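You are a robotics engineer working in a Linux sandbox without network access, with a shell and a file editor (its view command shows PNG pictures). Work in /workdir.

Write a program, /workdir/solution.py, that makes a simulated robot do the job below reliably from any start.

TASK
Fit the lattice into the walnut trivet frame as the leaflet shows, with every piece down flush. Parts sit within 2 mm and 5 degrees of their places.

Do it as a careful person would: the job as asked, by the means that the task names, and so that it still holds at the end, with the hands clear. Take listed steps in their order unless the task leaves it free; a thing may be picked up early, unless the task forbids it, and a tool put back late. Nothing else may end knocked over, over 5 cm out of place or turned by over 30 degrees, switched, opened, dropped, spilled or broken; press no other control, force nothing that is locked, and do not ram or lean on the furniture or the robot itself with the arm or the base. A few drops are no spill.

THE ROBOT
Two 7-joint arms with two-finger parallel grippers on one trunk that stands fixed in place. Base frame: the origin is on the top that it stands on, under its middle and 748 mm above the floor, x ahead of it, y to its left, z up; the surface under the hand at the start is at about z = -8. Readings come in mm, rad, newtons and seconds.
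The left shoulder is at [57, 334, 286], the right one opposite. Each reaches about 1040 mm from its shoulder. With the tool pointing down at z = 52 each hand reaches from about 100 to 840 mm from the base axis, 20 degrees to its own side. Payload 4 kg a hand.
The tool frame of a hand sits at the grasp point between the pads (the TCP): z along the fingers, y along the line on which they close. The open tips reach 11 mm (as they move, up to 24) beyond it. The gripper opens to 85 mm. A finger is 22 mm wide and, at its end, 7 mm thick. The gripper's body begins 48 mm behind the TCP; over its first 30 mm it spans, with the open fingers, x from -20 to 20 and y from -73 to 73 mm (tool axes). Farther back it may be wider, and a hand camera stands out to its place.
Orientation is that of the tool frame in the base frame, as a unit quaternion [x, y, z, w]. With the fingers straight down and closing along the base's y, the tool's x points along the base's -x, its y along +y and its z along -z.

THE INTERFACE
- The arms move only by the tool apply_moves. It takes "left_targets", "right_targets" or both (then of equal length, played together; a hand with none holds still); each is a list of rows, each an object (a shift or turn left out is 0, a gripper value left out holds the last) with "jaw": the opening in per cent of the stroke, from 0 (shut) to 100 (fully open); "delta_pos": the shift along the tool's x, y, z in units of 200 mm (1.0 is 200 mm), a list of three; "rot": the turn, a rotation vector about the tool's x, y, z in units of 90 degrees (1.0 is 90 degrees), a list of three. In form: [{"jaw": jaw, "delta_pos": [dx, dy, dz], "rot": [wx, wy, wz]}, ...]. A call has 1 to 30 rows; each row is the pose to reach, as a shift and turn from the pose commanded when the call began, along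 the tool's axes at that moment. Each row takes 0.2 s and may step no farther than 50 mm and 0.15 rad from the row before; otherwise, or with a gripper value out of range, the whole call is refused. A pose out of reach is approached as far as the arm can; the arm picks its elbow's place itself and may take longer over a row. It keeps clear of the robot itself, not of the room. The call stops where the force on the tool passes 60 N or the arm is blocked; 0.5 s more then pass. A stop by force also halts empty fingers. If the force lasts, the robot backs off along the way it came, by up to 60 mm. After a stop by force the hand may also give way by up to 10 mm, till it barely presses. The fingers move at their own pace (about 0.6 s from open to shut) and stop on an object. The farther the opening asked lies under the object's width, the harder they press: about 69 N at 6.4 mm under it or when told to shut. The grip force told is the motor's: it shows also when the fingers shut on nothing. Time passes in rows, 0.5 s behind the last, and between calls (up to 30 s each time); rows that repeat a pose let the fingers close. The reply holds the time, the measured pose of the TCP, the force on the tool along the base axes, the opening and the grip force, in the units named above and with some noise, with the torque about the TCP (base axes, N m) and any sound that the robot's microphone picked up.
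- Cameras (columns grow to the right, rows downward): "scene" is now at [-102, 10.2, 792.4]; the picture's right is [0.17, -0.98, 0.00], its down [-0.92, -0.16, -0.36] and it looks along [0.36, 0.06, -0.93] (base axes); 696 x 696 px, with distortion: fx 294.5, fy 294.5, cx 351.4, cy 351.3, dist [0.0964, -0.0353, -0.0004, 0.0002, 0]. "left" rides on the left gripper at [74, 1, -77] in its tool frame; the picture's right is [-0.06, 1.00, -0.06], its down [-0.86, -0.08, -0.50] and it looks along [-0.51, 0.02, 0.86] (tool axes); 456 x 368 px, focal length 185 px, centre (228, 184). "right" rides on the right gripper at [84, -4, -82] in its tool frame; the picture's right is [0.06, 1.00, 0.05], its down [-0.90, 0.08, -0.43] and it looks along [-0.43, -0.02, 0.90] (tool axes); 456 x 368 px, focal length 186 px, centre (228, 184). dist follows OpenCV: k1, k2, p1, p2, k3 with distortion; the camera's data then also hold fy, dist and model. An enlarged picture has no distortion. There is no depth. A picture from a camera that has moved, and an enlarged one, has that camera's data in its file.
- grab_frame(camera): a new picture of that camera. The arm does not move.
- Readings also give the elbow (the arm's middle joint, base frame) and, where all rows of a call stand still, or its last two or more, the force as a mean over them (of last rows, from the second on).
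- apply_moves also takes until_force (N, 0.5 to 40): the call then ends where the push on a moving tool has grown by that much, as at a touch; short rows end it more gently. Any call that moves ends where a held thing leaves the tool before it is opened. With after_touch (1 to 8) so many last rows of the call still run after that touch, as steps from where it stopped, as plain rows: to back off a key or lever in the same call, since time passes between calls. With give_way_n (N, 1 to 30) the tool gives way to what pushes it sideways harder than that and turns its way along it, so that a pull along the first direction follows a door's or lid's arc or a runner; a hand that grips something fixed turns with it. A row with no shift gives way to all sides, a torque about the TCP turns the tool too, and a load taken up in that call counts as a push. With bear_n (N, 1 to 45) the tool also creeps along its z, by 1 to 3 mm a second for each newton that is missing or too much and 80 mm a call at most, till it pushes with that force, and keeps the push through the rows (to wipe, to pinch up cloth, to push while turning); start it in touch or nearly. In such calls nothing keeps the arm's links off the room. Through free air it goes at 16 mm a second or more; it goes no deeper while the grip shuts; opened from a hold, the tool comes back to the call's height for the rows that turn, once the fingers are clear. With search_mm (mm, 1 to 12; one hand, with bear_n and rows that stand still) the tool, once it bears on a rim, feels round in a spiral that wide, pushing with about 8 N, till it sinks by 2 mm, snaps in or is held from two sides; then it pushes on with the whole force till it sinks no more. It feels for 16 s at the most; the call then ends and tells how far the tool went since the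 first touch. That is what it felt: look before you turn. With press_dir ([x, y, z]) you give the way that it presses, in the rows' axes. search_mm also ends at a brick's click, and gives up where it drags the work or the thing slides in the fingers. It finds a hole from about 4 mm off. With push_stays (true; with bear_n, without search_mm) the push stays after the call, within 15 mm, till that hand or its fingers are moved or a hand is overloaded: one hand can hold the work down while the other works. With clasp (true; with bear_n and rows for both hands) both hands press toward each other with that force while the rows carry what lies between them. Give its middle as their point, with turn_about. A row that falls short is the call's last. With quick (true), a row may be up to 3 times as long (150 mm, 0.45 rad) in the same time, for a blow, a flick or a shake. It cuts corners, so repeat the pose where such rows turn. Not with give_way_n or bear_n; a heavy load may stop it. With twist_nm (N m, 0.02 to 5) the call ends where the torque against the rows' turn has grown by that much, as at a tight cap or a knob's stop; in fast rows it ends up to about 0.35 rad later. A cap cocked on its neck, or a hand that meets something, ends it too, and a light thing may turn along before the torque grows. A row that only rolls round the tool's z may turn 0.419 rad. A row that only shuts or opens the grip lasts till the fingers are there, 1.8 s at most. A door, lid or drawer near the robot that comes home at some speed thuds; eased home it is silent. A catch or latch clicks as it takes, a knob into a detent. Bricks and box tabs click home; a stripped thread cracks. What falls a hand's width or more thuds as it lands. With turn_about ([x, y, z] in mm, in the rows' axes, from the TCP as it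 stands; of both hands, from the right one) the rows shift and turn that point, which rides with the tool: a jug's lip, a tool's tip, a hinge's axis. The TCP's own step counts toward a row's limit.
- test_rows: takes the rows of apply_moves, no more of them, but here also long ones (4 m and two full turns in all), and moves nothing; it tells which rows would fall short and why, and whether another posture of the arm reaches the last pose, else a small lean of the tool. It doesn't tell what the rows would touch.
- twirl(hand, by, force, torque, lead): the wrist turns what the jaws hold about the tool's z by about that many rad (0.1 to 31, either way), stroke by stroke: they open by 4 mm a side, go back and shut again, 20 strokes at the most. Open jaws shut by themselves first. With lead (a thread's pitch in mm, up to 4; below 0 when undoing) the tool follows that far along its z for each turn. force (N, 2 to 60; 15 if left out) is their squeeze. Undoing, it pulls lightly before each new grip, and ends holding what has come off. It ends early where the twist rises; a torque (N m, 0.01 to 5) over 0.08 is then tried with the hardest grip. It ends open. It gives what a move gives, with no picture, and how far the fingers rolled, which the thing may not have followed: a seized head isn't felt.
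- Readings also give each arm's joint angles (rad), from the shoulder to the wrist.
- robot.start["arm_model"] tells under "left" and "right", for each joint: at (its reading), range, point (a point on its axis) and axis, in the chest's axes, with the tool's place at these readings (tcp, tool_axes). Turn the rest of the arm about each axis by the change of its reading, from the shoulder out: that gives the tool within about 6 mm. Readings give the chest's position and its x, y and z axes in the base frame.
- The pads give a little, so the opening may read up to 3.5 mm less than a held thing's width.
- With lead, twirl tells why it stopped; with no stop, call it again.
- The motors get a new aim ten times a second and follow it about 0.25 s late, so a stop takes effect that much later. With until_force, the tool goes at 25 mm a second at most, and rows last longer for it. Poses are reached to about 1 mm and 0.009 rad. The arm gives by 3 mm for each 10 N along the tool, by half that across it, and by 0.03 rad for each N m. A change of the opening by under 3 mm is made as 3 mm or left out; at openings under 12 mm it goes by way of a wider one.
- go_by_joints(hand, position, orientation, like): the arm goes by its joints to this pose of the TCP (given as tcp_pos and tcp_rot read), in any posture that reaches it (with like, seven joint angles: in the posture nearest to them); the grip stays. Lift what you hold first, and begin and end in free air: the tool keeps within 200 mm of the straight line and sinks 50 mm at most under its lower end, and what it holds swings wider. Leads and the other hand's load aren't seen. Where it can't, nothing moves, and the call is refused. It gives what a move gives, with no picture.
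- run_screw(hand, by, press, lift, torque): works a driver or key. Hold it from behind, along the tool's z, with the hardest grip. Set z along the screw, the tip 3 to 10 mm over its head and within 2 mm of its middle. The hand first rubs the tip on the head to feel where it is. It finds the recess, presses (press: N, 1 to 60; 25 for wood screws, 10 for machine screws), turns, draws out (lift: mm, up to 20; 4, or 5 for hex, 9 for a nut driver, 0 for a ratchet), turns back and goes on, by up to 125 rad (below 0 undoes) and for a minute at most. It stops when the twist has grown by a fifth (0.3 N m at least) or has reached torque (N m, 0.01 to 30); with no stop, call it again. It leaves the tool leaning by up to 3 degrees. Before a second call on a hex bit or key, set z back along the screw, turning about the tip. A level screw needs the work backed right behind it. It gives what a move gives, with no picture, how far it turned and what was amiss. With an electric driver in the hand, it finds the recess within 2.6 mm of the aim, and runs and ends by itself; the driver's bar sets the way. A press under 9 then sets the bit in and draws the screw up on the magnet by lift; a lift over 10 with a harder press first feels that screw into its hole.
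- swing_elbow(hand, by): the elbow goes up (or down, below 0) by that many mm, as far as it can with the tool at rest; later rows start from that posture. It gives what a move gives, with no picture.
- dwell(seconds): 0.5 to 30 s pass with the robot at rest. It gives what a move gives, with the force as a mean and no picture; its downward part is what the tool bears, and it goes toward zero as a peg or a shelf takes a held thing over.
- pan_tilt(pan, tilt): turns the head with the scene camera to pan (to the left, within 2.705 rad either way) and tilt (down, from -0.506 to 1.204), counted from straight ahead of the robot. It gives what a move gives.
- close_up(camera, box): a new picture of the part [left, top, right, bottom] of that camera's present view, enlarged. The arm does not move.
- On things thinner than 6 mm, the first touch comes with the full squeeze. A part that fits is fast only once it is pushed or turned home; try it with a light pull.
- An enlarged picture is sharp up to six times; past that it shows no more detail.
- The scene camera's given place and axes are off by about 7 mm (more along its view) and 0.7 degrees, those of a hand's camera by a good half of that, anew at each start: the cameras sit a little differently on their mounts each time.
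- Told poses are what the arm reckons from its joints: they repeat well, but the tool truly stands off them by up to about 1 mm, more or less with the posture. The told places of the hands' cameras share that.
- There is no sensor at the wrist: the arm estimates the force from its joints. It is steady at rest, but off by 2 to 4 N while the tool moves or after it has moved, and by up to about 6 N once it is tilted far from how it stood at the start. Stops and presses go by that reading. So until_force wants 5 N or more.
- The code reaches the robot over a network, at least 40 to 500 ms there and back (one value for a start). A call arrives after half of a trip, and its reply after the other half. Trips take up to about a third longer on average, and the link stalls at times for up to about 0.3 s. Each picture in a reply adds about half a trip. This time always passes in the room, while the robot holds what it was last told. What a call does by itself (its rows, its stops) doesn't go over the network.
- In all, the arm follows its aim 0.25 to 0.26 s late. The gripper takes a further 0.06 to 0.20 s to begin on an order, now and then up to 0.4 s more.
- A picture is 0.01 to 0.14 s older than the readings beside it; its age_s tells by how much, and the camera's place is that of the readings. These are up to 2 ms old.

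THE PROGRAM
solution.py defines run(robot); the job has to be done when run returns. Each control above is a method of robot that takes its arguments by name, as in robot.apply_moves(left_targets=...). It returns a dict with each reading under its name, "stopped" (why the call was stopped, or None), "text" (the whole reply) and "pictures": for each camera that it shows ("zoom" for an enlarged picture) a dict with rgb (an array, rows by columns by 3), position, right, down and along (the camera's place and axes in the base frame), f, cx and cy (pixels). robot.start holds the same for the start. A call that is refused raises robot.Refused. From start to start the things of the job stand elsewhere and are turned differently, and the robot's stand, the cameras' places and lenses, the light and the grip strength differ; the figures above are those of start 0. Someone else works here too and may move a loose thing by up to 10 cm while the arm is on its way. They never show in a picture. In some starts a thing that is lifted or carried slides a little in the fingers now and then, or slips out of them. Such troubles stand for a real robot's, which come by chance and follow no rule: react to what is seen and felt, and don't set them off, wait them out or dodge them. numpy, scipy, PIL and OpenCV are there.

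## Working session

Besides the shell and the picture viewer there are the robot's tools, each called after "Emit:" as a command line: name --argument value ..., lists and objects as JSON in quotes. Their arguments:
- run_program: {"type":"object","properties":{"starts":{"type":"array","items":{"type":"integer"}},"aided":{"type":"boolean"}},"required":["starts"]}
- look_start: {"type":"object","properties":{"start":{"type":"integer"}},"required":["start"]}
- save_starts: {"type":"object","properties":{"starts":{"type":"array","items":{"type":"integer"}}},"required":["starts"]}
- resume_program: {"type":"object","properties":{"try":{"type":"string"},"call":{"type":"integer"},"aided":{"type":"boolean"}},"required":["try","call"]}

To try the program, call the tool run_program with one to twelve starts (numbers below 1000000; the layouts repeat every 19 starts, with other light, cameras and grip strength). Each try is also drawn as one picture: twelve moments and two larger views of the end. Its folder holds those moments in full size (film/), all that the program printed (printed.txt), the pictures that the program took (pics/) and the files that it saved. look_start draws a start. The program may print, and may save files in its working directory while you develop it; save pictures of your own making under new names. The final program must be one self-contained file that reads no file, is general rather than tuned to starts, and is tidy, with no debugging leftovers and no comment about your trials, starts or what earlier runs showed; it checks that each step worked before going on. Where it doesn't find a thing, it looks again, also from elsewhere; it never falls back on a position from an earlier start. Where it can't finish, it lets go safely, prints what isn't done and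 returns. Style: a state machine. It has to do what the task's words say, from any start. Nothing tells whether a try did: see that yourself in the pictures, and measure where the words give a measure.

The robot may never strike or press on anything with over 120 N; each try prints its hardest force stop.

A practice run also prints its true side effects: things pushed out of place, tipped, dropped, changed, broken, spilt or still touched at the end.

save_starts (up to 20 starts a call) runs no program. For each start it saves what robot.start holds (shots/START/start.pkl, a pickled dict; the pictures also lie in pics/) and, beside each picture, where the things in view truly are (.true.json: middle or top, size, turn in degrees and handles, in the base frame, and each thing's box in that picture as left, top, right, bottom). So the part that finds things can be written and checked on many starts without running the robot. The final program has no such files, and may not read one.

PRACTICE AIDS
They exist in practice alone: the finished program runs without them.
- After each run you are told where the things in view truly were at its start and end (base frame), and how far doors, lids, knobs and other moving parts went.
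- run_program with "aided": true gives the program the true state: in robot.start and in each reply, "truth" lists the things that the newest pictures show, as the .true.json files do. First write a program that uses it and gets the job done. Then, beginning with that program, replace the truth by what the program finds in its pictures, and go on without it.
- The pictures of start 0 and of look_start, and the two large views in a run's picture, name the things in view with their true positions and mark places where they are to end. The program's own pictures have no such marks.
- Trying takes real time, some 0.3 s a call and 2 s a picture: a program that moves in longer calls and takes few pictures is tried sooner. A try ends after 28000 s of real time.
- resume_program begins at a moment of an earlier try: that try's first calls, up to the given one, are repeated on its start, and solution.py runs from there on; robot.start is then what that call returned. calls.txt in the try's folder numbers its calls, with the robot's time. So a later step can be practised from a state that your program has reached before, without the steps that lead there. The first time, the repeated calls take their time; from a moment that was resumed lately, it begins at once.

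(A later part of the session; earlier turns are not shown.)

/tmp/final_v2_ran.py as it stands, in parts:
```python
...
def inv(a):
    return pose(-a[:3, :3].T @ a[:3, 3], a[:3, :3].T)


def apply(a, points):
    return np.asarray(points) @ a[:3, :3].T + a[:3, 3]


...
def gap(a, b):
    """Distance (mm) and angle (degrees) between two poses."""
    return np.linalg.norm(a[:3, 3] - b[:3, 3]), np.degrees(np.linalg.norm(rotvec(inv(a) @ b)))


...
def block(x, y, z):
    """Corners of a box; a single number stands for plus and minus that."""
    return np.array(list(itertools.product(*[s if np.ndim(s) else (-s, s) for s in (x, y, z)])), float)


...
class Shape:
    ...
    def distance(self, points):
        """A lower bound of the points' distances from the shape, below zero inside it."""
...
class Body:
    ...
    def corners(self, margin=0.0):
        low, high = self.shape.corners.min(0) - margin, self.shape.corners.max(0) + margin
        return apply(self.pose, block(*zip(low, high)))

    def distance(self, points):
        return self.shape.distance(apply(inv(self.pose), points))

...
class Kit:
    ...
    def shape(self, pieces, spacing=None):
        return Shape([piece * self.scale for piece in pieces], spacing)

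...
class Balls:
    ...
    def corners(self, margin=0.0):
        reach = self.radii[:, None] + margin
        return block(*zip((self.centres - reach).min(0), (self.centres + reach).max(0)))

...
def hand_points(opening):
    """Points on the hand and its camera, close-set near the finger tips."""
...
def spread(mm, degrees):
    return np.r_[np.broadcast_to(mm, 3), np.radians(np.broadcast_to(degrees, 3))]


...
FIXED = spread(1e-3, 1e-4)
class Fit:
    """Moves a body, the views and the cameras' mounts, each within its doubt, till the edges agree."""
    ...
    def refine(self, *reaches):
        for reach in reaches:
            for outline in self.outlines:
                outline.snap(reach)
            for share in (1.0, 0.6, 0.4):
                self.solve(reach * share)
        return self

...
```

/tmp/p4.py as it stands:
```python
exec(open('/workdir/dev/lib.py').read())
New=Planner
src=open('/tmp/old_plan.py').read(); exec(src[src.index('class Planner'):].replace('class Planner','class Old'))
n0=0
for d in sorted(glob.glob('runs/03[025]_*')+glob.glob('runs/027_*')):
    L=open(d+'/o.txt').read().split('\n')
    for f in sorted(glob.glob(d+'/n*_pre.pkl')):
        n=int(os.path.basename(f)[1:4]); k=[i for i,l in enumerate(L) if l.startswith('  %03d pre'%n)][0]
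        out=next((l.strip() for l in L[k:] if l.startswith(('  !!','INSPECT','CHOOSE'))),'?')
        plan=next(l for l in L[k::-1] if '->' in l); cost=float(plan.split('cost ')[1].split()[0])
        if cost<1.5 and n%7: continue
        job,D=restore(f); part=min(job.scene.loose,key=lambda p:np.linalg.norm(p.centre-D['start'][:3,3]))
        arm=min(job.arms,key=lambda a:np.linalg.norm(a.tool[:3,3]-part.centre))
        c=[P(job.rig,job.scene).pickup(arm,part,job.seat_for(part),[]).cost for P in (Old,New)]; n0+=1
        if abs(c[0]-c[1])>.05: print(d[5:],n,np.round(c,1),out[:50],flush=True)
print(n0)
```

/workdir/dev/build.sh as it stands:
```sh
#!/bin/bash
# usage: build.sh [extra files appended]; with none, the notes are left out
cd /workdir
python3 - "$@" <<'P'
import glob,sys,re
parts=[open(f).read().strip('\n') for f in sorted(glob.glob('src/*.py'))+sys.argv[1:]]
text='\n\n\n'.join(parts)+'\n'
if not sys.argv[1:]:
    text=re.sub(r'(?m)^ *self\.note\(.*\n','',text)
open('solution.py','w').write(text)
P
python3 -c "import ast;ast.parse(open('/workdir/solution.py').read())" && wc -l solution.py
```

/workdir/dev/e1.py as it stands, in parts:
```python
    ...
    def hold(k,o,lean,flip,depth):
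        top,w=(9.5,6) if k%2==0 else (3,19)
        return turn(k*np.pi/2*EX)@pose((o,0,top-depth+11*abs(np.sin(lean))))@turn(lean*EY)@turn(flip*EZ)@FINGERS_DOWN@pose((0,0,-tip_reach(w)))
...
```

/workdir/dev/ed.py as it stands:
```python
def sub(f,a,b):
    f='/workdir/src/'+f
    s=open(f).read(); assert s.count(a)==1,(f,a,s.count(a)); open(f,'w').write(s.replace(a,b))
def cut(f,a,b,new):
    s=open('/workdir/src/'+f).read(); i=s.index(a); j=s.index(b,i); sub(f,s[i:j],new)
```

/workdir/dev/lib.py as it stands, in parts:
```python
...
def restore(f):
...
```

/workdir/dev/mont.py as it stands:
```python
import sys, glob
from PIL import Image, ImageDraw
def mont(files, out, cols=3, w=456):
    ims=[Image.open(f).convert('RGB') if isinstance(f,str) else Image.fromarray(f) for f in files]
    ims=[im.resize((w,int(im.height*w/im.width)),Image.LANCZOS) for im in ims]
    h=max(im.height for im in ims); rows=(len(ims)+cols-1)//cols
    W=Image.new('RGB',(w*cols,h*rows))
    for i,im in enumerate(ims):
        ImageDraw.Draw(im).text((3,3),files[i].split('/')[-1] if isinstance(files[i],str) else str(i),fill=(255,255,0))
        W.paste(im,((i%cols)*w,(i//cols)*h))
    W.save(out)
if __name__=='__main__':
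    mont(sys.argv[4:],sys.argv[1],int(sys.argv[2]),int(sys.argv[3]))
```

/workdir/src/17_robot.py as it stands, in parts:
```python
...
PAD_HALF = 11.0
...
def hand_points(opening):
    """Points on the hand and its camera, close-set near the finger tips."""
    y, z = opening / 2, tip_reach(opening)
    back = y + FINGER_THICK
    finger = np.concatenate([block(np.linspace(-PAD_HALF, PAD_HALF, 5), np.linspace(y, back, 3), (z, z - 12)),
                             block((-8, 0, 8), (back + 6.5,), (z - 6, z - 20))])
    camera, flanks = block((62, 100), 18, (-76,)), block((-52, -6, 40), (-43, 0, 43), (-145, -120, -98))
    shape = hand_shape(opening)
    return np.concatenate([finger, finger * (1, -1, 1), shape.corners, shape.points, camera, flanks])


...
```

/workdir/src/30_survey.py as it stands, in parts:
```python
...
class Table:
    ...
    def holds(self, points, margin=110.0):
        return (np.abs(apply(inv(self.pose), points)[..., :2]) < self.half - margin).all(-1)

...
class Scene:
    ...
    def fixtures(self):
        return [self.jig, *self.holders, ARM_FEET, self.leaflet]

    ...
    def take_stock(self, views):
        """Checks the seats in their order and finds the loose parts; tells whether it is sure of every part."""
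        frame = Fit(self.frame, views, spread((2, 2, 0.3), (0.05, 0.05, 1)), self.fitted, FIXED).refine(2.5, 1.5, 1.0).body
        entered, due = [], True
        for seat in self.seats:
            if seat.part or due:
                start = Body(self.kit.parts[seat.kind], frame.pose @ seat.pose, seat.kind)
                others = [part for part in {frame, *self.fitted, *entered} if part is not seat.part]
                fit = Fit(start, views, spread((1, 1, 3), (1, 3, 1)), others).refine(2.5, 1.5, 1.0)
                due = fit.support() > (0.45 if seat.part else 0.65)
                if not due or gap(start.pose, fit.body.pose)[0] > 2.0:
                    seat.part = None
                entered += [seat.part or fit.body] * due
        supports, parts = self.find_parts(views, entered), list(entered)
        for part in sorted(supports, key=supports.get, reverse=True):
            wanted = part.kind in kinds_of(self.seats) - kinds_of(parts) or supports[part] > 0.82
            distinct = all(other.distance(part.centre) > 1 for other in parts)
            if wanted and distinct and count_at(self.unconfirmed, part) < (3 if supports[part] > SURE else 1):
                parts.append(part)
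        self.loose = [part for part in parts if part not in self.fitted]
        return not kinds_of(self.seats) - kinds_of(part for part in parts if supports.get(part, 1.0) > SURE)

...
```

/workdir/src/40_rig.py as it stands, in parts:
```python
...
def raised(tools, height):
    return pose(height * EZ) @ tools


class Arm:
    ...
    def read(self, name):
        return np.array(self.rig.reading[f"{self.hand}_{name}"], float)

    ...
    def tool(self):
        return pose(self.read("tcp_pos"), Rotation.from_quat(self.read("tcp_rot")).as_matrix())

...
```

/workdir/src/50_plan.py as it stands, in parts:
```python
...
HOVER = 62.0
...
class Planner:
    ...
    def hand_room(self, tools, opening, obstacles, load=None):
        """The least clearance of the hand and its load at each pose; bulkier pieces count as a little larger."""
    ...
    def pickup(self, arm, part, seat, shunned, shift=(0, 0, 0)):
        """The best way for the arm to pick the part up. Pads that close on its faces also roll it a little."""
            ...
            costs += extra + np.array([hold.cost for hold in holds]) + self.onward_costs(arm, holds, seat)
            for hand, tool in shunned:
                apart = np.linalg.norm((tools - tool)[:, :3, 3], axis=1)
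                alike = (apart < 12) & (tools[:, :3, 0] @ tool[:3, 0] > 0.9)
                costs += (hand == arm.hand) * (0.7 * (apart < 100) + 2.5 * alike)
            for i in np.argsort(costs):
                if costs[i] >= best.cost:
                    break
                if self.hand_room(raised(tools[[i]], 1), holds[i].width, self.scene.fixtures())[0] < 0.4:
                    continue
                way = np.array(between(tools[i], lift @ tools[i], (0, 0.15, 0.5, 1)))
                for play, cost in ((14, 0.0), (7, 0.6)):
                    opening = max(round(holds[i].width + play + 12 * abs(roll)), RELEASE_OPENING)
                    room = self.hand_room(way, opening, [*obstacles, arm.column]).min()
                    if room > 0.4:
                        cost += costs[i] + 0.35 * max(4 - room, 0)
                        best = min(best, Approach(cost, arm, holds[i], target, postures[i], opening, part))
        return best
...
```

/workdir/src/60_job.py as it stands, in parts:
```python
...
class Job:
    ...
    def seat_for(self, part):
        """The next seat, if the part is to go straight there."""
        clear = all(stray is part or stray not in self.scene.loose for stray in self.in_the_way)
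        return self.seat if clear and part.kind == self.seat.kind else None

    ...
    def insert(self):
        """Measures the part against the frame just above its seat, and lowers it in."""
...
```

```bash
cd /workdir && cat > /tmp/p5.py <<'E'
exec(open('/workdir/dev/lib.py').read())
for f in ('runs/035_start50016/n125_pre.pkl','runs/030_start30017/n068_pre.pkl','runs/030_start30017/n084_pre.pkl','runs/030_start30009/n121_pre.pkl'):
    job,D=restore(f); part=min(job.scene.loose,key=lambda p:np.linalg.norm(p.centre-D['start'][:3,3]))
    arm=min(job.arms,key=lambda a:np.linalg.norm(a.tool[:3,3]-part.centre))
    w=job.planner.pickup(arm,part,job.seat_for(part),[]); T=w.target@w.hold.tool
    H=min(job.scene.holders,key=lambda h:h.distance(part.centre))
    print(f,'cost %.1f'%w.cost,'off',w.hold.offset,'ground',w.hold.to_ground,'open',w.opening,'scale',job.scene.kit.scale, 'gap to tried',gap(raised(T,HOVER),arm.tool))
    c=apply(inv(H.pose),part.corners()); print(' part',c.min(0),c.max(0))
    for o in (w.opening,round(w.hold.width)):
        P=apply(inv(H.pose)@T,hand_points(o)); d=H.shape.distance(P); low=P[P[:,2]<16*job.scene.kit.scale+.5]
        print(' ',o,'min d %.2f'%d.min(),P[d.argmin()]); print(low.round(1).tolist())
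E
python3 /tmp/p5.py
```

```text
runs/035_start50016/n125_pre.pkl cost 8.8 off 0.0 ground True open 32 scale 0.9346965730525618 gap to tried (np.float64(0.8511567102492829), np.float64(0.3757254987935267))
 part [-65.66 -29.09   8.44] [-47.32  43.96  14.42]
  32 min d 0.63 [-75.93  -2.64  10.14]
[[-72.4, 2.1, 12.9], [-75.9, 2.1, 12.9], [-79.4, 2.1, 12.9], [-72.4, -2.6, 10.1], [-75.9, -2.6, 10.1], [-79.4, -2.7, 10.2], [-40.5, 7.1, 15.4], [-37.0, 7.2, 15.4], [-33.5, 7.2, 15.4], [-40.4, 2.4, 12.6], [-36.9, 2.4, 12.6], [-33.4, 2.4, 12.6], [-40.4, -2.4, 9.9], [-36.9, -2.4, 9.8], [-33.4, -2.3, 9.8], [-72.4, -2.6, 10.1], [-79.4, -2.7, 10.2], [-40.4, -2.4, 9.9], [-33.4, -2.3, 9.8], [-72.4, 2.1, 12.9], [-79.4, 2.1, 12.9], [-74.2, -2.6, 10.1], [-77.7, -2.6, 10.1], [-33.4, 2.4, 12.6], [-40.4, 2.4, 12.6], [-35.2, -2.3, 9.8], [-38.7, -2.4, 9.9]]
  18 min d -0.03 [-68.96   7.33  14.92]
[[-65.5, 7.4, 14.9], [-69.0, 7.3, 14.9], [-72.5, 7.3, 14.9], [-65.5, 2.6, 12.1], [-68.9, 2.6, 12.2], [-72.4, 2.5, 12.2], [-65.4, -2.2, 9.4], [-68.9, -2.2, 9.4], [-72.4, -2.2, 9.4], [-47.5, 7.5, 14.8], [-44.0, 7.5, 14.7], [-40.5, 7.5, 14.7], [-47.5, 2.7, 12.0], [-44.0, 2.8, 12.0], [-40.5, 2.8, 11.9], [-47.4, -2.0, 9.2], [-43.9, -2.0, 9.2], [-40.4, -2.0, 9.2], [-65.4, -2.2, 9.4], [-72.4, -2.2, 9.4], [-47.4, -2.0, 9.2], [-40.4, -2.0, 9.2], [-65.5, 2.6, 12.1], [-72.4, 2.5, 12.2], [-67.2, -2.2, 9.4], [-70.7, -2.2, 9.4], [-40.5, 2.8, 11.9], [-47.5, 2.7, 12.0], [-42.2, -2.0, 9.2], [-45.7, -2.0, 9.2]]
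runs/030_start30017/n068_pre.pkl cost 11.6 off 7.0 ground False open 34 scale 1.04686215628236 gap to tried (np.float64(1.773044109863076), np.float64(0.15845592062505248))
 part [ 36.61 -40.39   9.47] [57.19 41.41 16.12]
  34 min d 1.21 [22.97  2.45 16.13]
[[30.0, 2.4, 16.0], [26.5, 2.4, 16.1], [23.0, 2.5, 16.1], [29.9, -2.4, 13.3], [26.4, -2.3, 13.3], [22.9, -2.3, 13.4], [64.0, 2.2, 15.4], [67.5, 2.1, 15.3], [71.0, 2.1, 15.2], [63.9, -2.6, 12.6], [67.4, -2.6, 12.6], [70.9, -2.7, 12.5], [29.9, -2.4, 13.3], [22.9, -2.3, 13.4], [63.9, -2.6, 12.6], [70.9, -2.7, 12.5], [30.0, 2.4, 16.0], [23.0, 2.5, 16.1], [28.1, -2.3, 13.3], [24.6, -2.3, 13.4], [71.0, 2.1, 15.2], [64.0, 2.2, 15.4], [69.1, -2.6, 12.5], [65.6, -2.6, 12.6]]
  20 min d 0.80 [29.96  2.87 15.2 ]
[[37.0, 2.8, 15.1], [33.5, 2.8, 15.1], [30.0, 2.9, 15.2], [36.9, -1.9, 12.3], [33.4, -1.9, 12.4], [29.9, -1.9, 12.4], [57.0, 2.7, 14.7], [60.5, 2.7, 14.6], [64.0, 2.6, 14.6], [56.9, -2.1, 12.0], [60.4, -2.1, 11.9], [63.9, -2.1, 11.8], [36.9, -1.9, 12.3], [29.9, -1.9, 12.4], [56.9, -2.1, 12.0], [63.9, -2.1, 11.8], [37.0, 2.8, 15.1], [30.0, 2.9, 15.2], [35.1, -1.9, 12.4], [31.6, -1.9, 12.4], [64.0, 2.6, 14.6], [57.0, 2.7, 14.7], [62.1, -2.1, 11.9], [58.6, -2.1, 11.9]]
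runs/030_start30017/n084_pre.pkl cost 9.0 off 22.000000000000004 ground False open 34 scale 1.04686215628236 gap to tried (np.float64(0.6151275501231231), np.float64(0.2140049049362528))
 part [ 37.83 -98.43   9.48] [ 58.23 -16.65  16.24]
  34 min d 1.10 [ 31.21 -84.85  16.05]
[[65.2, -89.4, 12.9], [68.7, -89.4, 12.8], [72.2, -89.4, 12.8], [65.2, -84.7, 15.6], [68.7, -84.7, 15.6], [72.2, -84.6, 15.5], [31.2, -89.6, 13.3], [27.7, -89.6, 13.4], [24.2, -89.7, 13.4], [31.2, -84.9, 16.0], [27.7, -84.9, 16.1], [24.2, -84.9, 16.1], [65.2, -89.4, 12.9], [72.2, -89.4, 12.8], [31.2, -89.6, 13.3], [24.2, -89.7, 13.4], [66.9, -89.4, 12.9], [70.4, -89.4, 12.8], [65.2, -84.7, 15.6], [72.2, -84.6, 15.5], [26.0, -89.7, 13.4], [29.5, -89.6, 13.3], [24.2, -84.9, 16.1], [31.2, -84.9, 16.0]]
  20 min d 0.64 [ 31.2  -84.39  15.24]
[[58.2, -89.0, 12.2], [61.7, -89.0, 12.1], [65.2, -89.0, 12.1], [58.2, -84.2, 14.9], [61.7, -84.2, 14.9], [65.2, -84.2, 14.8], [38.2, -89.1, 12.4], [34.7, -89.1, 12.5], [31.2, -89.2, 12.5], [38.2, -84.4, 15.2], [34.7, -84.4, 15.2], [31.2, -84.4, 15.2], [58.2, -89.0, 12.2], [65.2, -89.0, 12.1], [38.2, -89.1, 12.4], [31.2, -89.2, 12.5], [59.9, -89.0, 12.1], [63.4, -89.0, 12.1], [58.2, -84.2, 14.9], [65.2, -84.2, 14.8], [32.9, -89.2, 12.5], [36.4, -89.1, 12.4], [31.2, -84.4, 15.2], [38.2, -84.4, 15.2]]
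runs/030_start30009/n121_pre.pkl cost 7.5 off -25.46628452181929 ground False open 32 scale 0.9350329364569049 gap to tried (np.float64(0.7091677354426572), np.float64(0.31107197942199233))
 part [ -29.86 -128.3     0.19] [  43.6  -108.28    5.83]
  32 min d 0.42 [-11.45 -90.97   8.84]
[[-29.1, -135.4, 2.8], [-29.1, -135.4, 14.8], [-29.0, -138.9, 2.8], [-29.0, -138.9, 14.8], [-28.9, -142.4, 2.8], [-28.9, -142.4, 14.8], [-23.6, -135.2, 2.8], [-23.6, -135.2, 14.8], [-23.5, -138.7, 2.8], [-23.5, -138.7, 14.8], [-23.4, -142.2, 2.8], [-23.4, -142.2, 14.8], [-18.1, -135.1, 2.8], [-18.1, -135.1, 14.8], [-18.0, -138.6, 2.8], [-18.0, -138.6, 14.8], [-17.9, -142.1, 2.8], [-17.9, -142.1, 14.8], [-12.6, -134.9, 2.8], [-12.6, -134.9, 14.8], [-12.5, -138.4, 2.8], [-12.5, -138.4, 14.8], [-12.4, -141.9, 2.8], [-12.4, -141.9, 14.8], [-7.1, -134.7, 2.8], [-7.1, -134.7, 14.8], [-7.0, -138.2, 2.8], [-7.0, -138.2, 14.8], [-6.9, -141.7, 2.8], [-6.9, -141.7, 14.8], [-25.7, -148.8, 8.8], [-17.7, -148.6, 8.8], [-9.7, -148.3, 8.8], [-30.1, -103.4, 2.8], [-30.1, -103.4, 14.8], [-30.2, -99.9, 2.8], [-30.2, -99.9, 14.8], [-30.3, -96.4, 2.8], [-30.3, -96.4, 14.8], [-24.6, -103.3, 2.8], [-24.6, -103.3, 14.8], [-24.7, -99.8, 2.8], [-24.7, -99.8, 14.8], [-24.8, -96.3, 2.8], [-24.8, -96.3, 14.8], [-19.1, -103.1, 2.8], [-19.1, -103.1, 14.8], [-19.2, -99.6, 2.8], [-19.2, -99.6, 14.8], [-19.3, -96.1, 2.8], [-19.3, -96.1, 14.8], [-13.6, -102.9, 2.8], [-13.6, -102.9, 14.8], [-13.7, -99.4, 2.8], [-13.7, -99.4, 14.8], [-13.8, -95.9, 2.8], [-13.8, -95.9, 14.8], [-8.1, -102.7, 2.8], [-8.1, -102.7, 14.8], [-8.2, -99.2, 2.8], [-8.2, -99.2, 14.8], [-8.3, -95.7, 2.8], [-8.3, -95.8, 14.8], [-27.5, -89.8, 8.8], [-19.5, -89.6, 8.8], [-11.5, -89.3, 8.8], [-29.1, -135.4, 2.8], [-28.9, -142.4, 2.8], [-7.1, -134.7, 2.8], [-6.9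, -141.7, 2.8], [-25.9, -142.3, 8.8], [-25.7, -148.8, 8.8], [-9.9, -141.8, 8.8], [-9.7, -148.3, 8.8], [-30.1, -103.4, 2.8], [-30.3, -96.4, 2.8], [-8.1, -102.7, 2.8], [-8.3, -95.7, 2.8], [-27.3, -96.3, 8.8], [-27.5, -89.8, 8.8], [-11.3, -95.8, 8.8], [-11.5, -89.3, 8.8], [-29.1, -135.4, 12.3], [-29.0, -137.2, 2.8], [-28.9, -140.7, 2.8], [-28.9, -142.4, 12.3], [-12.6, -134.9, 2.8], [-23.6, -135.2, 2.8], [-7.1, -134.7, 12.3], [-12.4, -141.9, 2.8], [-23.4, -142.2, 2.8], [-7.0, -136.5, 2.8], [-6.9, -140.0, 2.8], [-6.9, -141.7, 12.3], [-25.8, -143.9, 8.8], [-25.7, -147.2, 8.8], [-13.9, -141.9, 8.8], [-21.9, -142.2, 8.8], [-13.7, -148.4, 8.8], [-21.7, -148.7, 8.8], [-9.8, -143.4, 8.8], [-9.7, -146.7, 8.8], [-30.3, -96.4, 12.3], [-30.2, -98.2, 2.8], [-30.1, -101.7, 2.8], [-30.1, -103.4, 12.3], [-13.8, -95.9, 2.8], [-24.8, -96.3, 2.8], [-8.3, -95.7, 12.3], [-13.6, -102.9, 2.8], [-24.6, -103.3, 2.8], [-8.2, -97.5, 2.8], [-8.1, -101.0, 2.8], [-8.1, -102.7, 12.3], [-27.4, -91.5, 8.8], [-27.3, -94.7, 8.8], [-15.5, -89.5, 8.8], [-23.5, -89.7, 8.8], [-15.3, -96.0, 8.8], [-23.3, -96.2, 8.8], [-11.5, -91.0, 8.8], [-11.3, -94.2, 8.8]]
  18 min d 2.84 [-11.28 -96.34   8.03]
[[-29.3, -128.4, 2.0], [-29.3, -128.4, 14.0], [-29.2, -131.9, 2.0], [-29.2, -131.9, 14.0], [-29.1, -135.4, 2.0], [-29.1, -135.4, 14.0], [-23.8, -128.2, 2.0], [-23.8, -128.2, 14.0], [-23.7, -131.7, 2.0], [-23.7, -131.7, 14.0], [-23.6, -135.2, 2.0], [-23.6, -135.2, 14.0], [-18.3, -128.1, 2.0], [-18.3, -128.1, 14.0], [-18.2, -131.6, 2.0], [-18.2, -131.6, 14.0], [-18.1, -135.1, 2.0], [-18.1, -135.1, 14.0], [-12.8, -127.9, 2.0], [-12.8, -127.9, 14.0], [-12.7, -131.4, 2.0], [-12.7, -131.4, 14.0], [-12.6, -134.9, 2.0], [-12.6, -134.9, 14.0], [-7.3, -127.7, 2.0], [-7.3, -127.7, 14.0], [-7.2, -131.2, 2.0], [-7.2, -131.2, 14.0], [-7.1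, -134.7, 2.0], [-7.1, -134.7, 14.0], [-25.9, -141.8, 8.0], [-17.9, -141.6, 8.0], [-9.9, -141.3, 8.0], [-29.9, -110.4, 2.0], [-29.9, -110.4, 14.0], [-30.0, -106.9, 2.0], [-30.0, -106.9, 14.0], [-30.1, -103.4, 2.0], [-30.1, -103.4, 14.0], [-24.4, -110.3, 2.0], [-24.4, -110.3, 14.0], [-24.5, -106.8, 2.0], [-24.5, -106.8, 14.0], [-24.6, -103.3, 2.0], [-24.6, -103.3, 14.0], [-18.9, -110.1, 2.0], [-18.9, -110.1, 14.0], [-19.0, -106.6, 2.0], [-19.0, -106.6, 14.0], [-19.1, -103.1, 2.0], [-19.1, -103.1, 14.0], [-13.4, -109.9, 2.0], [-13.4, -109.9, 14.0], [-13.5, -106.4, 2.0], [-13.5, -106.4, 14.0], [-13.6, -102.9, 2.0], [-13.6, -102.9, 14.0], [-7.9, -109.7, 2.0], [-7.9, -109.7, 14.0], [-8.0, -106.2, 2.0], [-8.0, -106.2, 14.0], [-8.1, -102.7, 2.0], [-8.1, -102.7, 14.0], [-27.3, -96.8, 8.0], [-19.3, -96.6, 8.0], [-11.3, -96.3, 8.0], [-29.3, -128.4, 2.0], [-29.1, -135.4, 2.0], [-7.3, -127.7, 2.0], [-7.1, -134.7, 2.0], [-26.1, -135.3, 8.0], [-25.9, -141.8, 8.0], [-10.1, -134.8, 8.0], [-9.9, -141.3, 8.0], [-29.9, -110.4, 2.0], [-30.1, -103.4, 2.0], [-7.9, -109.7, 2.0], [-8.1, -102.7, 2.0], [-27.1, -103.3, 8.0], [-27.3, -96.8, 8.0], [-11.1, -102.8, 8.0], [-11.3, -96.3, 8.0], [-29.3, -128.4, 11.5], [-29.2, -130.2, 2.0], [-29.1, -133.7, 2.0], [-29.1, -135.4, 11.5], [-12.8, -127.9, 2.0], [-23.8, -128.2, 2.0], [-7.3, -127.7, 11.5], [-12.6, -134.9, 2.0], [-23.6, -135.2, 2.0], [-7.3, -129.5, 2.0], [-7.1, -133.0, 2.0], [-7.1, -134.7, 11.5], [-26.0, -136.9, 8.0], [-25.9, -140.2, 8.0], [-14.1, -134.9, 8.0], [-22.1, -135.2, 8.0], [-13.9, -141.4, 8.0], [-21.9, -141.7, 8.0], [-10.0, -136.4, 8.0], [-9.9, -139.7, 8.0], [-30.1, -103.4, 11.5], [-30.0, -105.2, 2.0], [-29.9, -108.7, 2.0], [-29.9, -110.4, 11.5], [-13.6, -102.9, 2.0], [-24.6, -103.3, 2.0], [-8.1, -102.7, 11.5], [-13.4, -109.9, 2.0], [-24.4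, -110.3, 2.0], [-8.0, -104.5, 2.0], [-7.9, -108.0, 2.0], [-7.9, -109.7, 11.5], [-27.2, -98.5, 8.0], [-27.1, -101.7, 8.0], [-15.3, -96.5, 8.0], [-23.3, -96.7, 8.0], [-15.1, -103.0, 8.0], [-23.1, -103.2, 8.0], [-11.2, -98.0, 8.0], [-11.1, -101.2, 8.0]]
```

```bash
cd /workdir && cp src/17_robot.py /tmp/old_robot.py && python3 - <<'E'
import sys; sys.path.insert(0,'dev')
from ed import sub
sub('17_robot.py','''    finger = np.concatenate([block(np.linspace(-PAD_HALF, PAD_HALF, 5), np.linspace(y, back, 3), (z, z - 12)),
                             block((-8, 0, 8), (back + 6.5,), (z - 6, z - 20))])
''','''    across, through = np.linspace(-PAD_HALF, PAD_HALF, 9), np.linspace(y, back, 3)
    finger = np.concatenate([block(across, through, (z,)), block(PAD_HALF, through, (z - 2.5, z - 5, z - 8)),
                             block(across[::2], through, (z - 12,)), block((-8, 0, 8), (back + 6.5,), (z - 6, z - 20))])
''')
sub('30_survey.py','''        frame = Fit(self.frame, views, spread((2, 2, 0.3), (0.05, 0.05, 1)), self.fitted, FIXED).refine(2.5, 1.5, 1.0).body
''','''        play = spread((2, 2, 0.3), (0.05, 0.05, 1))
        frame = Fit(self.frame, views, play, self.fitted, FIXED).refine(2.5, 1.5, 1.0).body
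''')
s=open('/tmp/p4.py').read()
s=s.replace("exec(src[src.index('class Planner'):].replace('class Planner','class Old'))","exec(src[src.index('class Planner'):].replace('class Planner','class Old').replace('hand_points','old_points')); r=open('/tmp/old_robot.py').read(); exec('@functools.lru_cache(maxsize=None)\\n'+r[r.index('def hand_points'):r.index('def arm_balls')].replace('hand_points','old_points'))")
open('/tmp/p4.py','w').write(s)
E
timeout 570 python3 /tmp/p4.py
```

```text
027_start4018 65 [1.6 1.6] INSPECT t=481
027_start4023 96 [2.8 3. ] INSPECT t=671
030_start30012 102 [5.2 5.3] INSPECT t=575
030_start30015 100 [2.9 3. ] INSPECT t=659
030_start30017 68 [11.6  inf] !! Setback("the fingers didn't close on the part")
030_start30017 72 [12.6  inf] !! Setback('the fingers met something on the way d
030_start30017 76 [13.8  inf] !! Setback("the fingers didn't close on the part")
030_start30017 84 [9.  9.1] INSPECT t=723
035_start50016 125 [8.8 inf] !! Setback("the fingers didn't close on the part")
035_start50016 129 [ 9.  11.3] !! Setback("the fingers didn't close on the part")
035_start50016 133 [11.  11.1] !! Setback("the fingers didn't close on the part")
035_start50017 65 [1.6 1.7] INSPECT t=586
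035_start50022 92 [2.9 3. ] INSPECT t=586
139
```

```bash
cd /workdir && python3 - <<'E'
import sys; sys.path.insert(0,'dev')
from ed import sub
sub('50_plan.py','''                if self.hand_room(raised(tools[[i]], 1), holds[i].width, self.scene.fixtures())[0] < 0.4:
''','''                shut = raised(tools[[i]], 1.5 * holds[i].to_ground)
                if self.hand_room(shut, holds[i].width, self.scene.fixtures())[0] < 0.6:
''')
E
timeout 570 python3 /tmp/p4.py; dev/build.sh dev/trace.py; python3 -c "
for s in range(60000,60040): print(s,s%19,end='; ')"
```

```text
027_start4018 65 [1.6 1.6] INSPECT t=481
027_start4023 96 [2.8 3. ] INSPECT t=671
030_start30009 129 [9.3 inf] INSPECT t=891
030_start30012 102 [5.2 5.3] INSPECT t=575
030_start30015 100 [2.9 3. ] INSPECT t=659
030_start30017 68 [11.6  inf] !! Setback("the fingers didn't close on the part")
030_start30017 72 [12.6  inf] !! Setback('the fingers met something on the way d
030_start30017 76 [13.8  inf] !! Setback("the fingers didn't close on the part")
030_start30017 84 [ 9. inf] INSPECT t=723
035_start50016 125 [8.8 inf] !! Setback("the fingers didn't close on the part")
035_start50016 129 [ 9. inf] !! Setback("the fingers didn't close on the part")
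035_start50016 133 [11. inf] !! Setback("the fingers didn't close on the part")
035_start50017 65 [1.6 1.7] INSPECT t=586
035_start50022 92 [2.9 3. ] INSPECT t=586
139
2170 solution.py
60000 17; 60001 18; 60002 0; 60003 1; 60004 2; 60005 3; 60006 4; 60007 5; 60008 6; 60009 7; 60010 8; 60011 9; 60012 10; 60013 11; 60014 12; 60015 13; 60016 14; 60017 15; 60018 16; 60019 17; 60020 18; 60021 0; 60022 1; 60023 2; 60024 3; 60025 4; 60026 5; 60027 6; 60028 7; 60029 8; 60030 9; 60031 10; 60032 11; 60033 12; 60034 13; 60035 14; 60036 15; 60037 16; 60038 17; 60039 18; 
```

```bash
cd /workdir && ls && ls src dev keep && wc -l solution.py src/*.py && ls runs | tail -20
```

```text
dev
keep
pics
runs
shots
solution.py
src
start0
dev:
basic.py
build.sh
cal.pkl
calstress.py
chain.py
collect.py
e1.py
ed.py
first.py
gt.pkl
leaf.py
lib.py
lint.py
look.py
mont.py
notch.py
refuse.py
refuse2.py
sab.py
stat.py
t1.py
t2.py
t3.py
t4.py
t5.py
t6.py
t7.py
trace.py

keep:
final_v2.py
src_v2

src:
00_head.py
10_kin.py
15_shapes.py
16_seats.py
17_robot.py
20_view.py
25_fit.py
30_survey.py
40_rig.py
50_plan.py
60_job.py
  2170 solution.py
    69 src/00_head.py
    64 src/10_kin.py
   168 src/15_shapes.py
    35 src/16_seats.py
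    82 src/17_robot.py
   104 src/20_view.py
   261 src/25_fit.py
   350 src/30_survey.py
   114 src/40_rig.py
   374 src/50_plan.py
   458 src/60_job.py
  4249 total
030_start30019
031_start30019
032_start30019
032_start30038
032_start30057
032_start30076
033_start30019
034_start30019
035_start50007
035_start50014
035_start50015
035_start50016
035_start50017
035_start50018
035_start50021
035_start50022
035_start50023
035_start50024
035_start50025
035_start50026
```

```bash
cd /workdir && cat dev/build.sh && cat dev/trace.py && cat dev/stat.py && cat /tmp/lastshots.py
```

```text
#!/bin/bash
# usage: build.sh [extra files appended]; with none, the notes are left out
cd /workdir
python3 - "$@" <<'P'
import glob,sys,re
parts=[open(f).read().strip('\n') for f in sorted(glob.glob('src/*.py'))+sys.argv[1:]]
text='\n\n\n'.join(parts)+'\n'
if not sys.argv[1:]:
    text=re.sub(r'(?m)^ *self\.note\(.*\n','',text)
open('solution.py','w').write(text)
P
python3 -c "import ast;ast.parse(open('/workdir/solution.py').read())" && wc -l solution.py
import pickle, time, traceback
np.set_printoptions(precision=2, suppress=True, linewidth=200)
_out = open('o.txt', 'w'); _n = itertools.count()
def _P(*a): print(*a, file=_out, flush=True)
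def _fmt(a):
    if isinstance(a, np.ndarray) and a.shape == (4, 4):
        return '<%s|%s>' % (' '.join('%.1f' % x for x in a[:3, 3]), ' '.join('%.1f' % x for x in np.degrees(rotvec(a))))
    return '%.2f' % a if isinstance(a, float) else str(a)
def _overlay(fit):
    ims = []
    for v in fit.views:
        k = min(2.0, 700 / max(v.rgb.shape[:2])); im = cv2.resize(v.rgb, None, fx=k, fy=k, interpolation=cv2.INTER_AREA if k < 1 else cv2.INTER_CUBIC)
        for o in fit.outlines:
            if o.view is v:
                for p, s in zip(o.pixels, o.support()):
                    cv2.circle(im, tuple(np.int32(((p + .5) * k - .5) * 16).tolist()), 14, (0, 255, 255) if s > .4 else (255, 0, 255), -1, cv2.LINE_AA, 4)
        ims.append(im)
    h = max(i.shape[0] for i in ims)
    return np.hstack([np.pad(i, ((0, h - i.shape[0]), (0, 4), (0, 0))) for i in ims])
def _pack(v):
    return dict(camera=v.camera, told=v.told, pose=v.pose, f=v.f, centre=v.centre, jpg=cv2.imencode('.jpg', v.rgb, [cv2.IMWRITE_JPEG_QUALITY, 96, cv2.IMWRITE_JPEG_SAMPLING_FACTOR, cv2.IMWRITE_JPEG_SAMPLING_FACTOR_444])[1])
def _state(job):
    sc = job.scene
    return dict(reading={k: v for k, v in job.rig.reading.items() if k not in ('pictures', 'text')}, scale=sc.kit.scale, frame=sc.frame.pose, table=(sc.table.pose, sc.table.half), rest={h: a.rest for h, a in job.rig.arms.items()},
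                leaflet=(2 * sc.leaflet.shape.half[0], sc.leaflet.pose), holders=[(sc.kit.holders.index(h.shape), h.pose) for h in sc.holders],
                loose=[(p.kind, p.pose) for p in sc.loose], fitted=[s.part and s.part.pose for s in sc.seats],
                loads={h: a.load and (a.load.kind, a.load.pose, a.grip.width, a.grip.outward) for h, a in job.rig.arms.items()})
def _note(job, tag, fit, *a):
    n = next(_n); arm = job.way.arm if job.way and tag in ('pre', 'at', 'touch') else job.arm
    _P('  %03d' % n, tag, *map(_fmt, a), *(('F', arm.read('ft_force').round(), 'w', arm.read('gripper_width')) if arm else ()))
    if fit is not None:
        cv2.imwrite('n%03d_%s.jpg' % (n, tag), _overlay(fit)[..., ::-1])
        pickle.dump(dict(views=[dict(_pack(v), origin=o) for v, o in zip(fit.views, fit.origins)], kind=fit.body.kind, start=fit.start.pose, end=fit.body.pose, **_state(job)), open('n%03d_%s.pkl' % (n, tag), 'wb'))
Job.note = _note
def _wrap(name):
    f = getattr(Job, name)
    def g(job):
        t = time.process_time(); _P(name.upper(), 't=%.0f' % job.rig.reading['clock'])
        try:
            r = f(job)
        except Exception as e:
            _P('  !!', repr(e), '' if isinstance(e, Setback) else traceback.format_exc()); raise
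        if name == 'survey':
            _P('  parts', ' '.join('%s%s' % (p.kind[0], p.centre.round().astype(int)) for p in job.scene.loose))
            pickle.dump(_state(job), open('n%03d_scene.pkl' % next(_n), 'wb'))
        if name == 'choose' and r is State.PICK:
            w = job.way; _P('  ->', job.seat.name, w.arm.hand, w.part.centre.round(), 'cost %.1f off %.0f lean %.0f w %.0f open %d' % (w.cost, w.hold.offset, np.degrees(np.arcsin(-w.hold.tool[0, 2])), w.hold.width, w.opening))
        if time.process_time() - t > 6: _P('  cpu %.0f' % (time.process_time() - t))
        return r
    setattr(Job, name, g)
for _s in State:
    if _s is not State.DONE: _wrap(_s.name.lower())
_call = Rig.call
def _call2(rig, control, **k):
    try:
        r = _call(rig, control, **k)
    except Exception as e:
        _P('    refused', control, str(e)[:200]); raise
    extra = [l for l in rig.reading['text'].split('\n') if not l.startswith(('left', 'right', 'clock', 'chest', 'head'))]
    extra = [l for l in extra if 'as much as was asked' not in l and l.strip()]
    if extra: _P('    ', control, str(extra)[:330])
    return r
Rig.call = _call2
_run = run
def run(robot):
    pickle.dump(robot.start, open('start.pkl', 'wb'))
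    _run(robot)
    r = robot.grab_frame(camera='scene')
    pickle.dump(r.get('truth'), open('end.pkl', 'wb'))
import sys,glob,re,numpy as np
run=sys.argv[1]
for f in sorted(glob.glob(f'/workdir/runs/{run}_*/o.txt'),key=lambda f:int(f.split('start')[-1].split('/')[0])):
    L=open(f).read().split('\n')
    def vals(tag,i): return [float(l.split()[i]) for l in L if len(l.split())>i and l.split()[1]==tag]
    fr=[float(re.findall(r'\[([\d.]+)',l)[0]) for l in L if ' frame [' in l]
    cnt=lambda s:sum(l.startswith(s) for l in L)
    print(f.split('/')[-2][4:].ljust(11),'pre %.2f load %.2f multi %d frame %.2f seat %.2f proud %.1f..%.1f'%(min(vals('pre',2),default=0),min(vals('load',2),default=0),sum(v>1 for v in vals('load',3)),min(fr,default=0),min(vals('seated',2),default=0),min(vals('seated',3),default=0),max(vals('seated',3),default=0)),
      'downF',sum('down False' in l for l in L),'more',sum(' more ' in l for l in L),*[f'{s[:4]} {cnt(s)}' for s in('SURVEY','HAND','DRAG','PUT','RECOVER')],'refused',sum('refused' in l for l in L),'cpu',int(max([float(l.split()[1]) for l in L if l.startswith('  cpu')],default=0)))
import sys,glob,json,os
sys.path.insert(0,'dev')
from mont import mont
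from PIL import Image, ImageDraw
import numpy as np
ims=[]
for d in sorted(glob.glob(f'runs/{sys.argv[1]}_*')):
    im=Image.open(d+'/film.png').convert('RGB')
    fs=sorted(glob.glob(d+'/film/*.png'))
    last=Image.open(fs[-1]).convert('RGB')
    a=im.crop((640,600,1280,1000))
    ImageDraw.Draw(a).text((3,20),d.split('start')[1],fill=(255,255,0))
    ims.append(np.array(a))
mont(ims,sys.argv[2],3,640)
```

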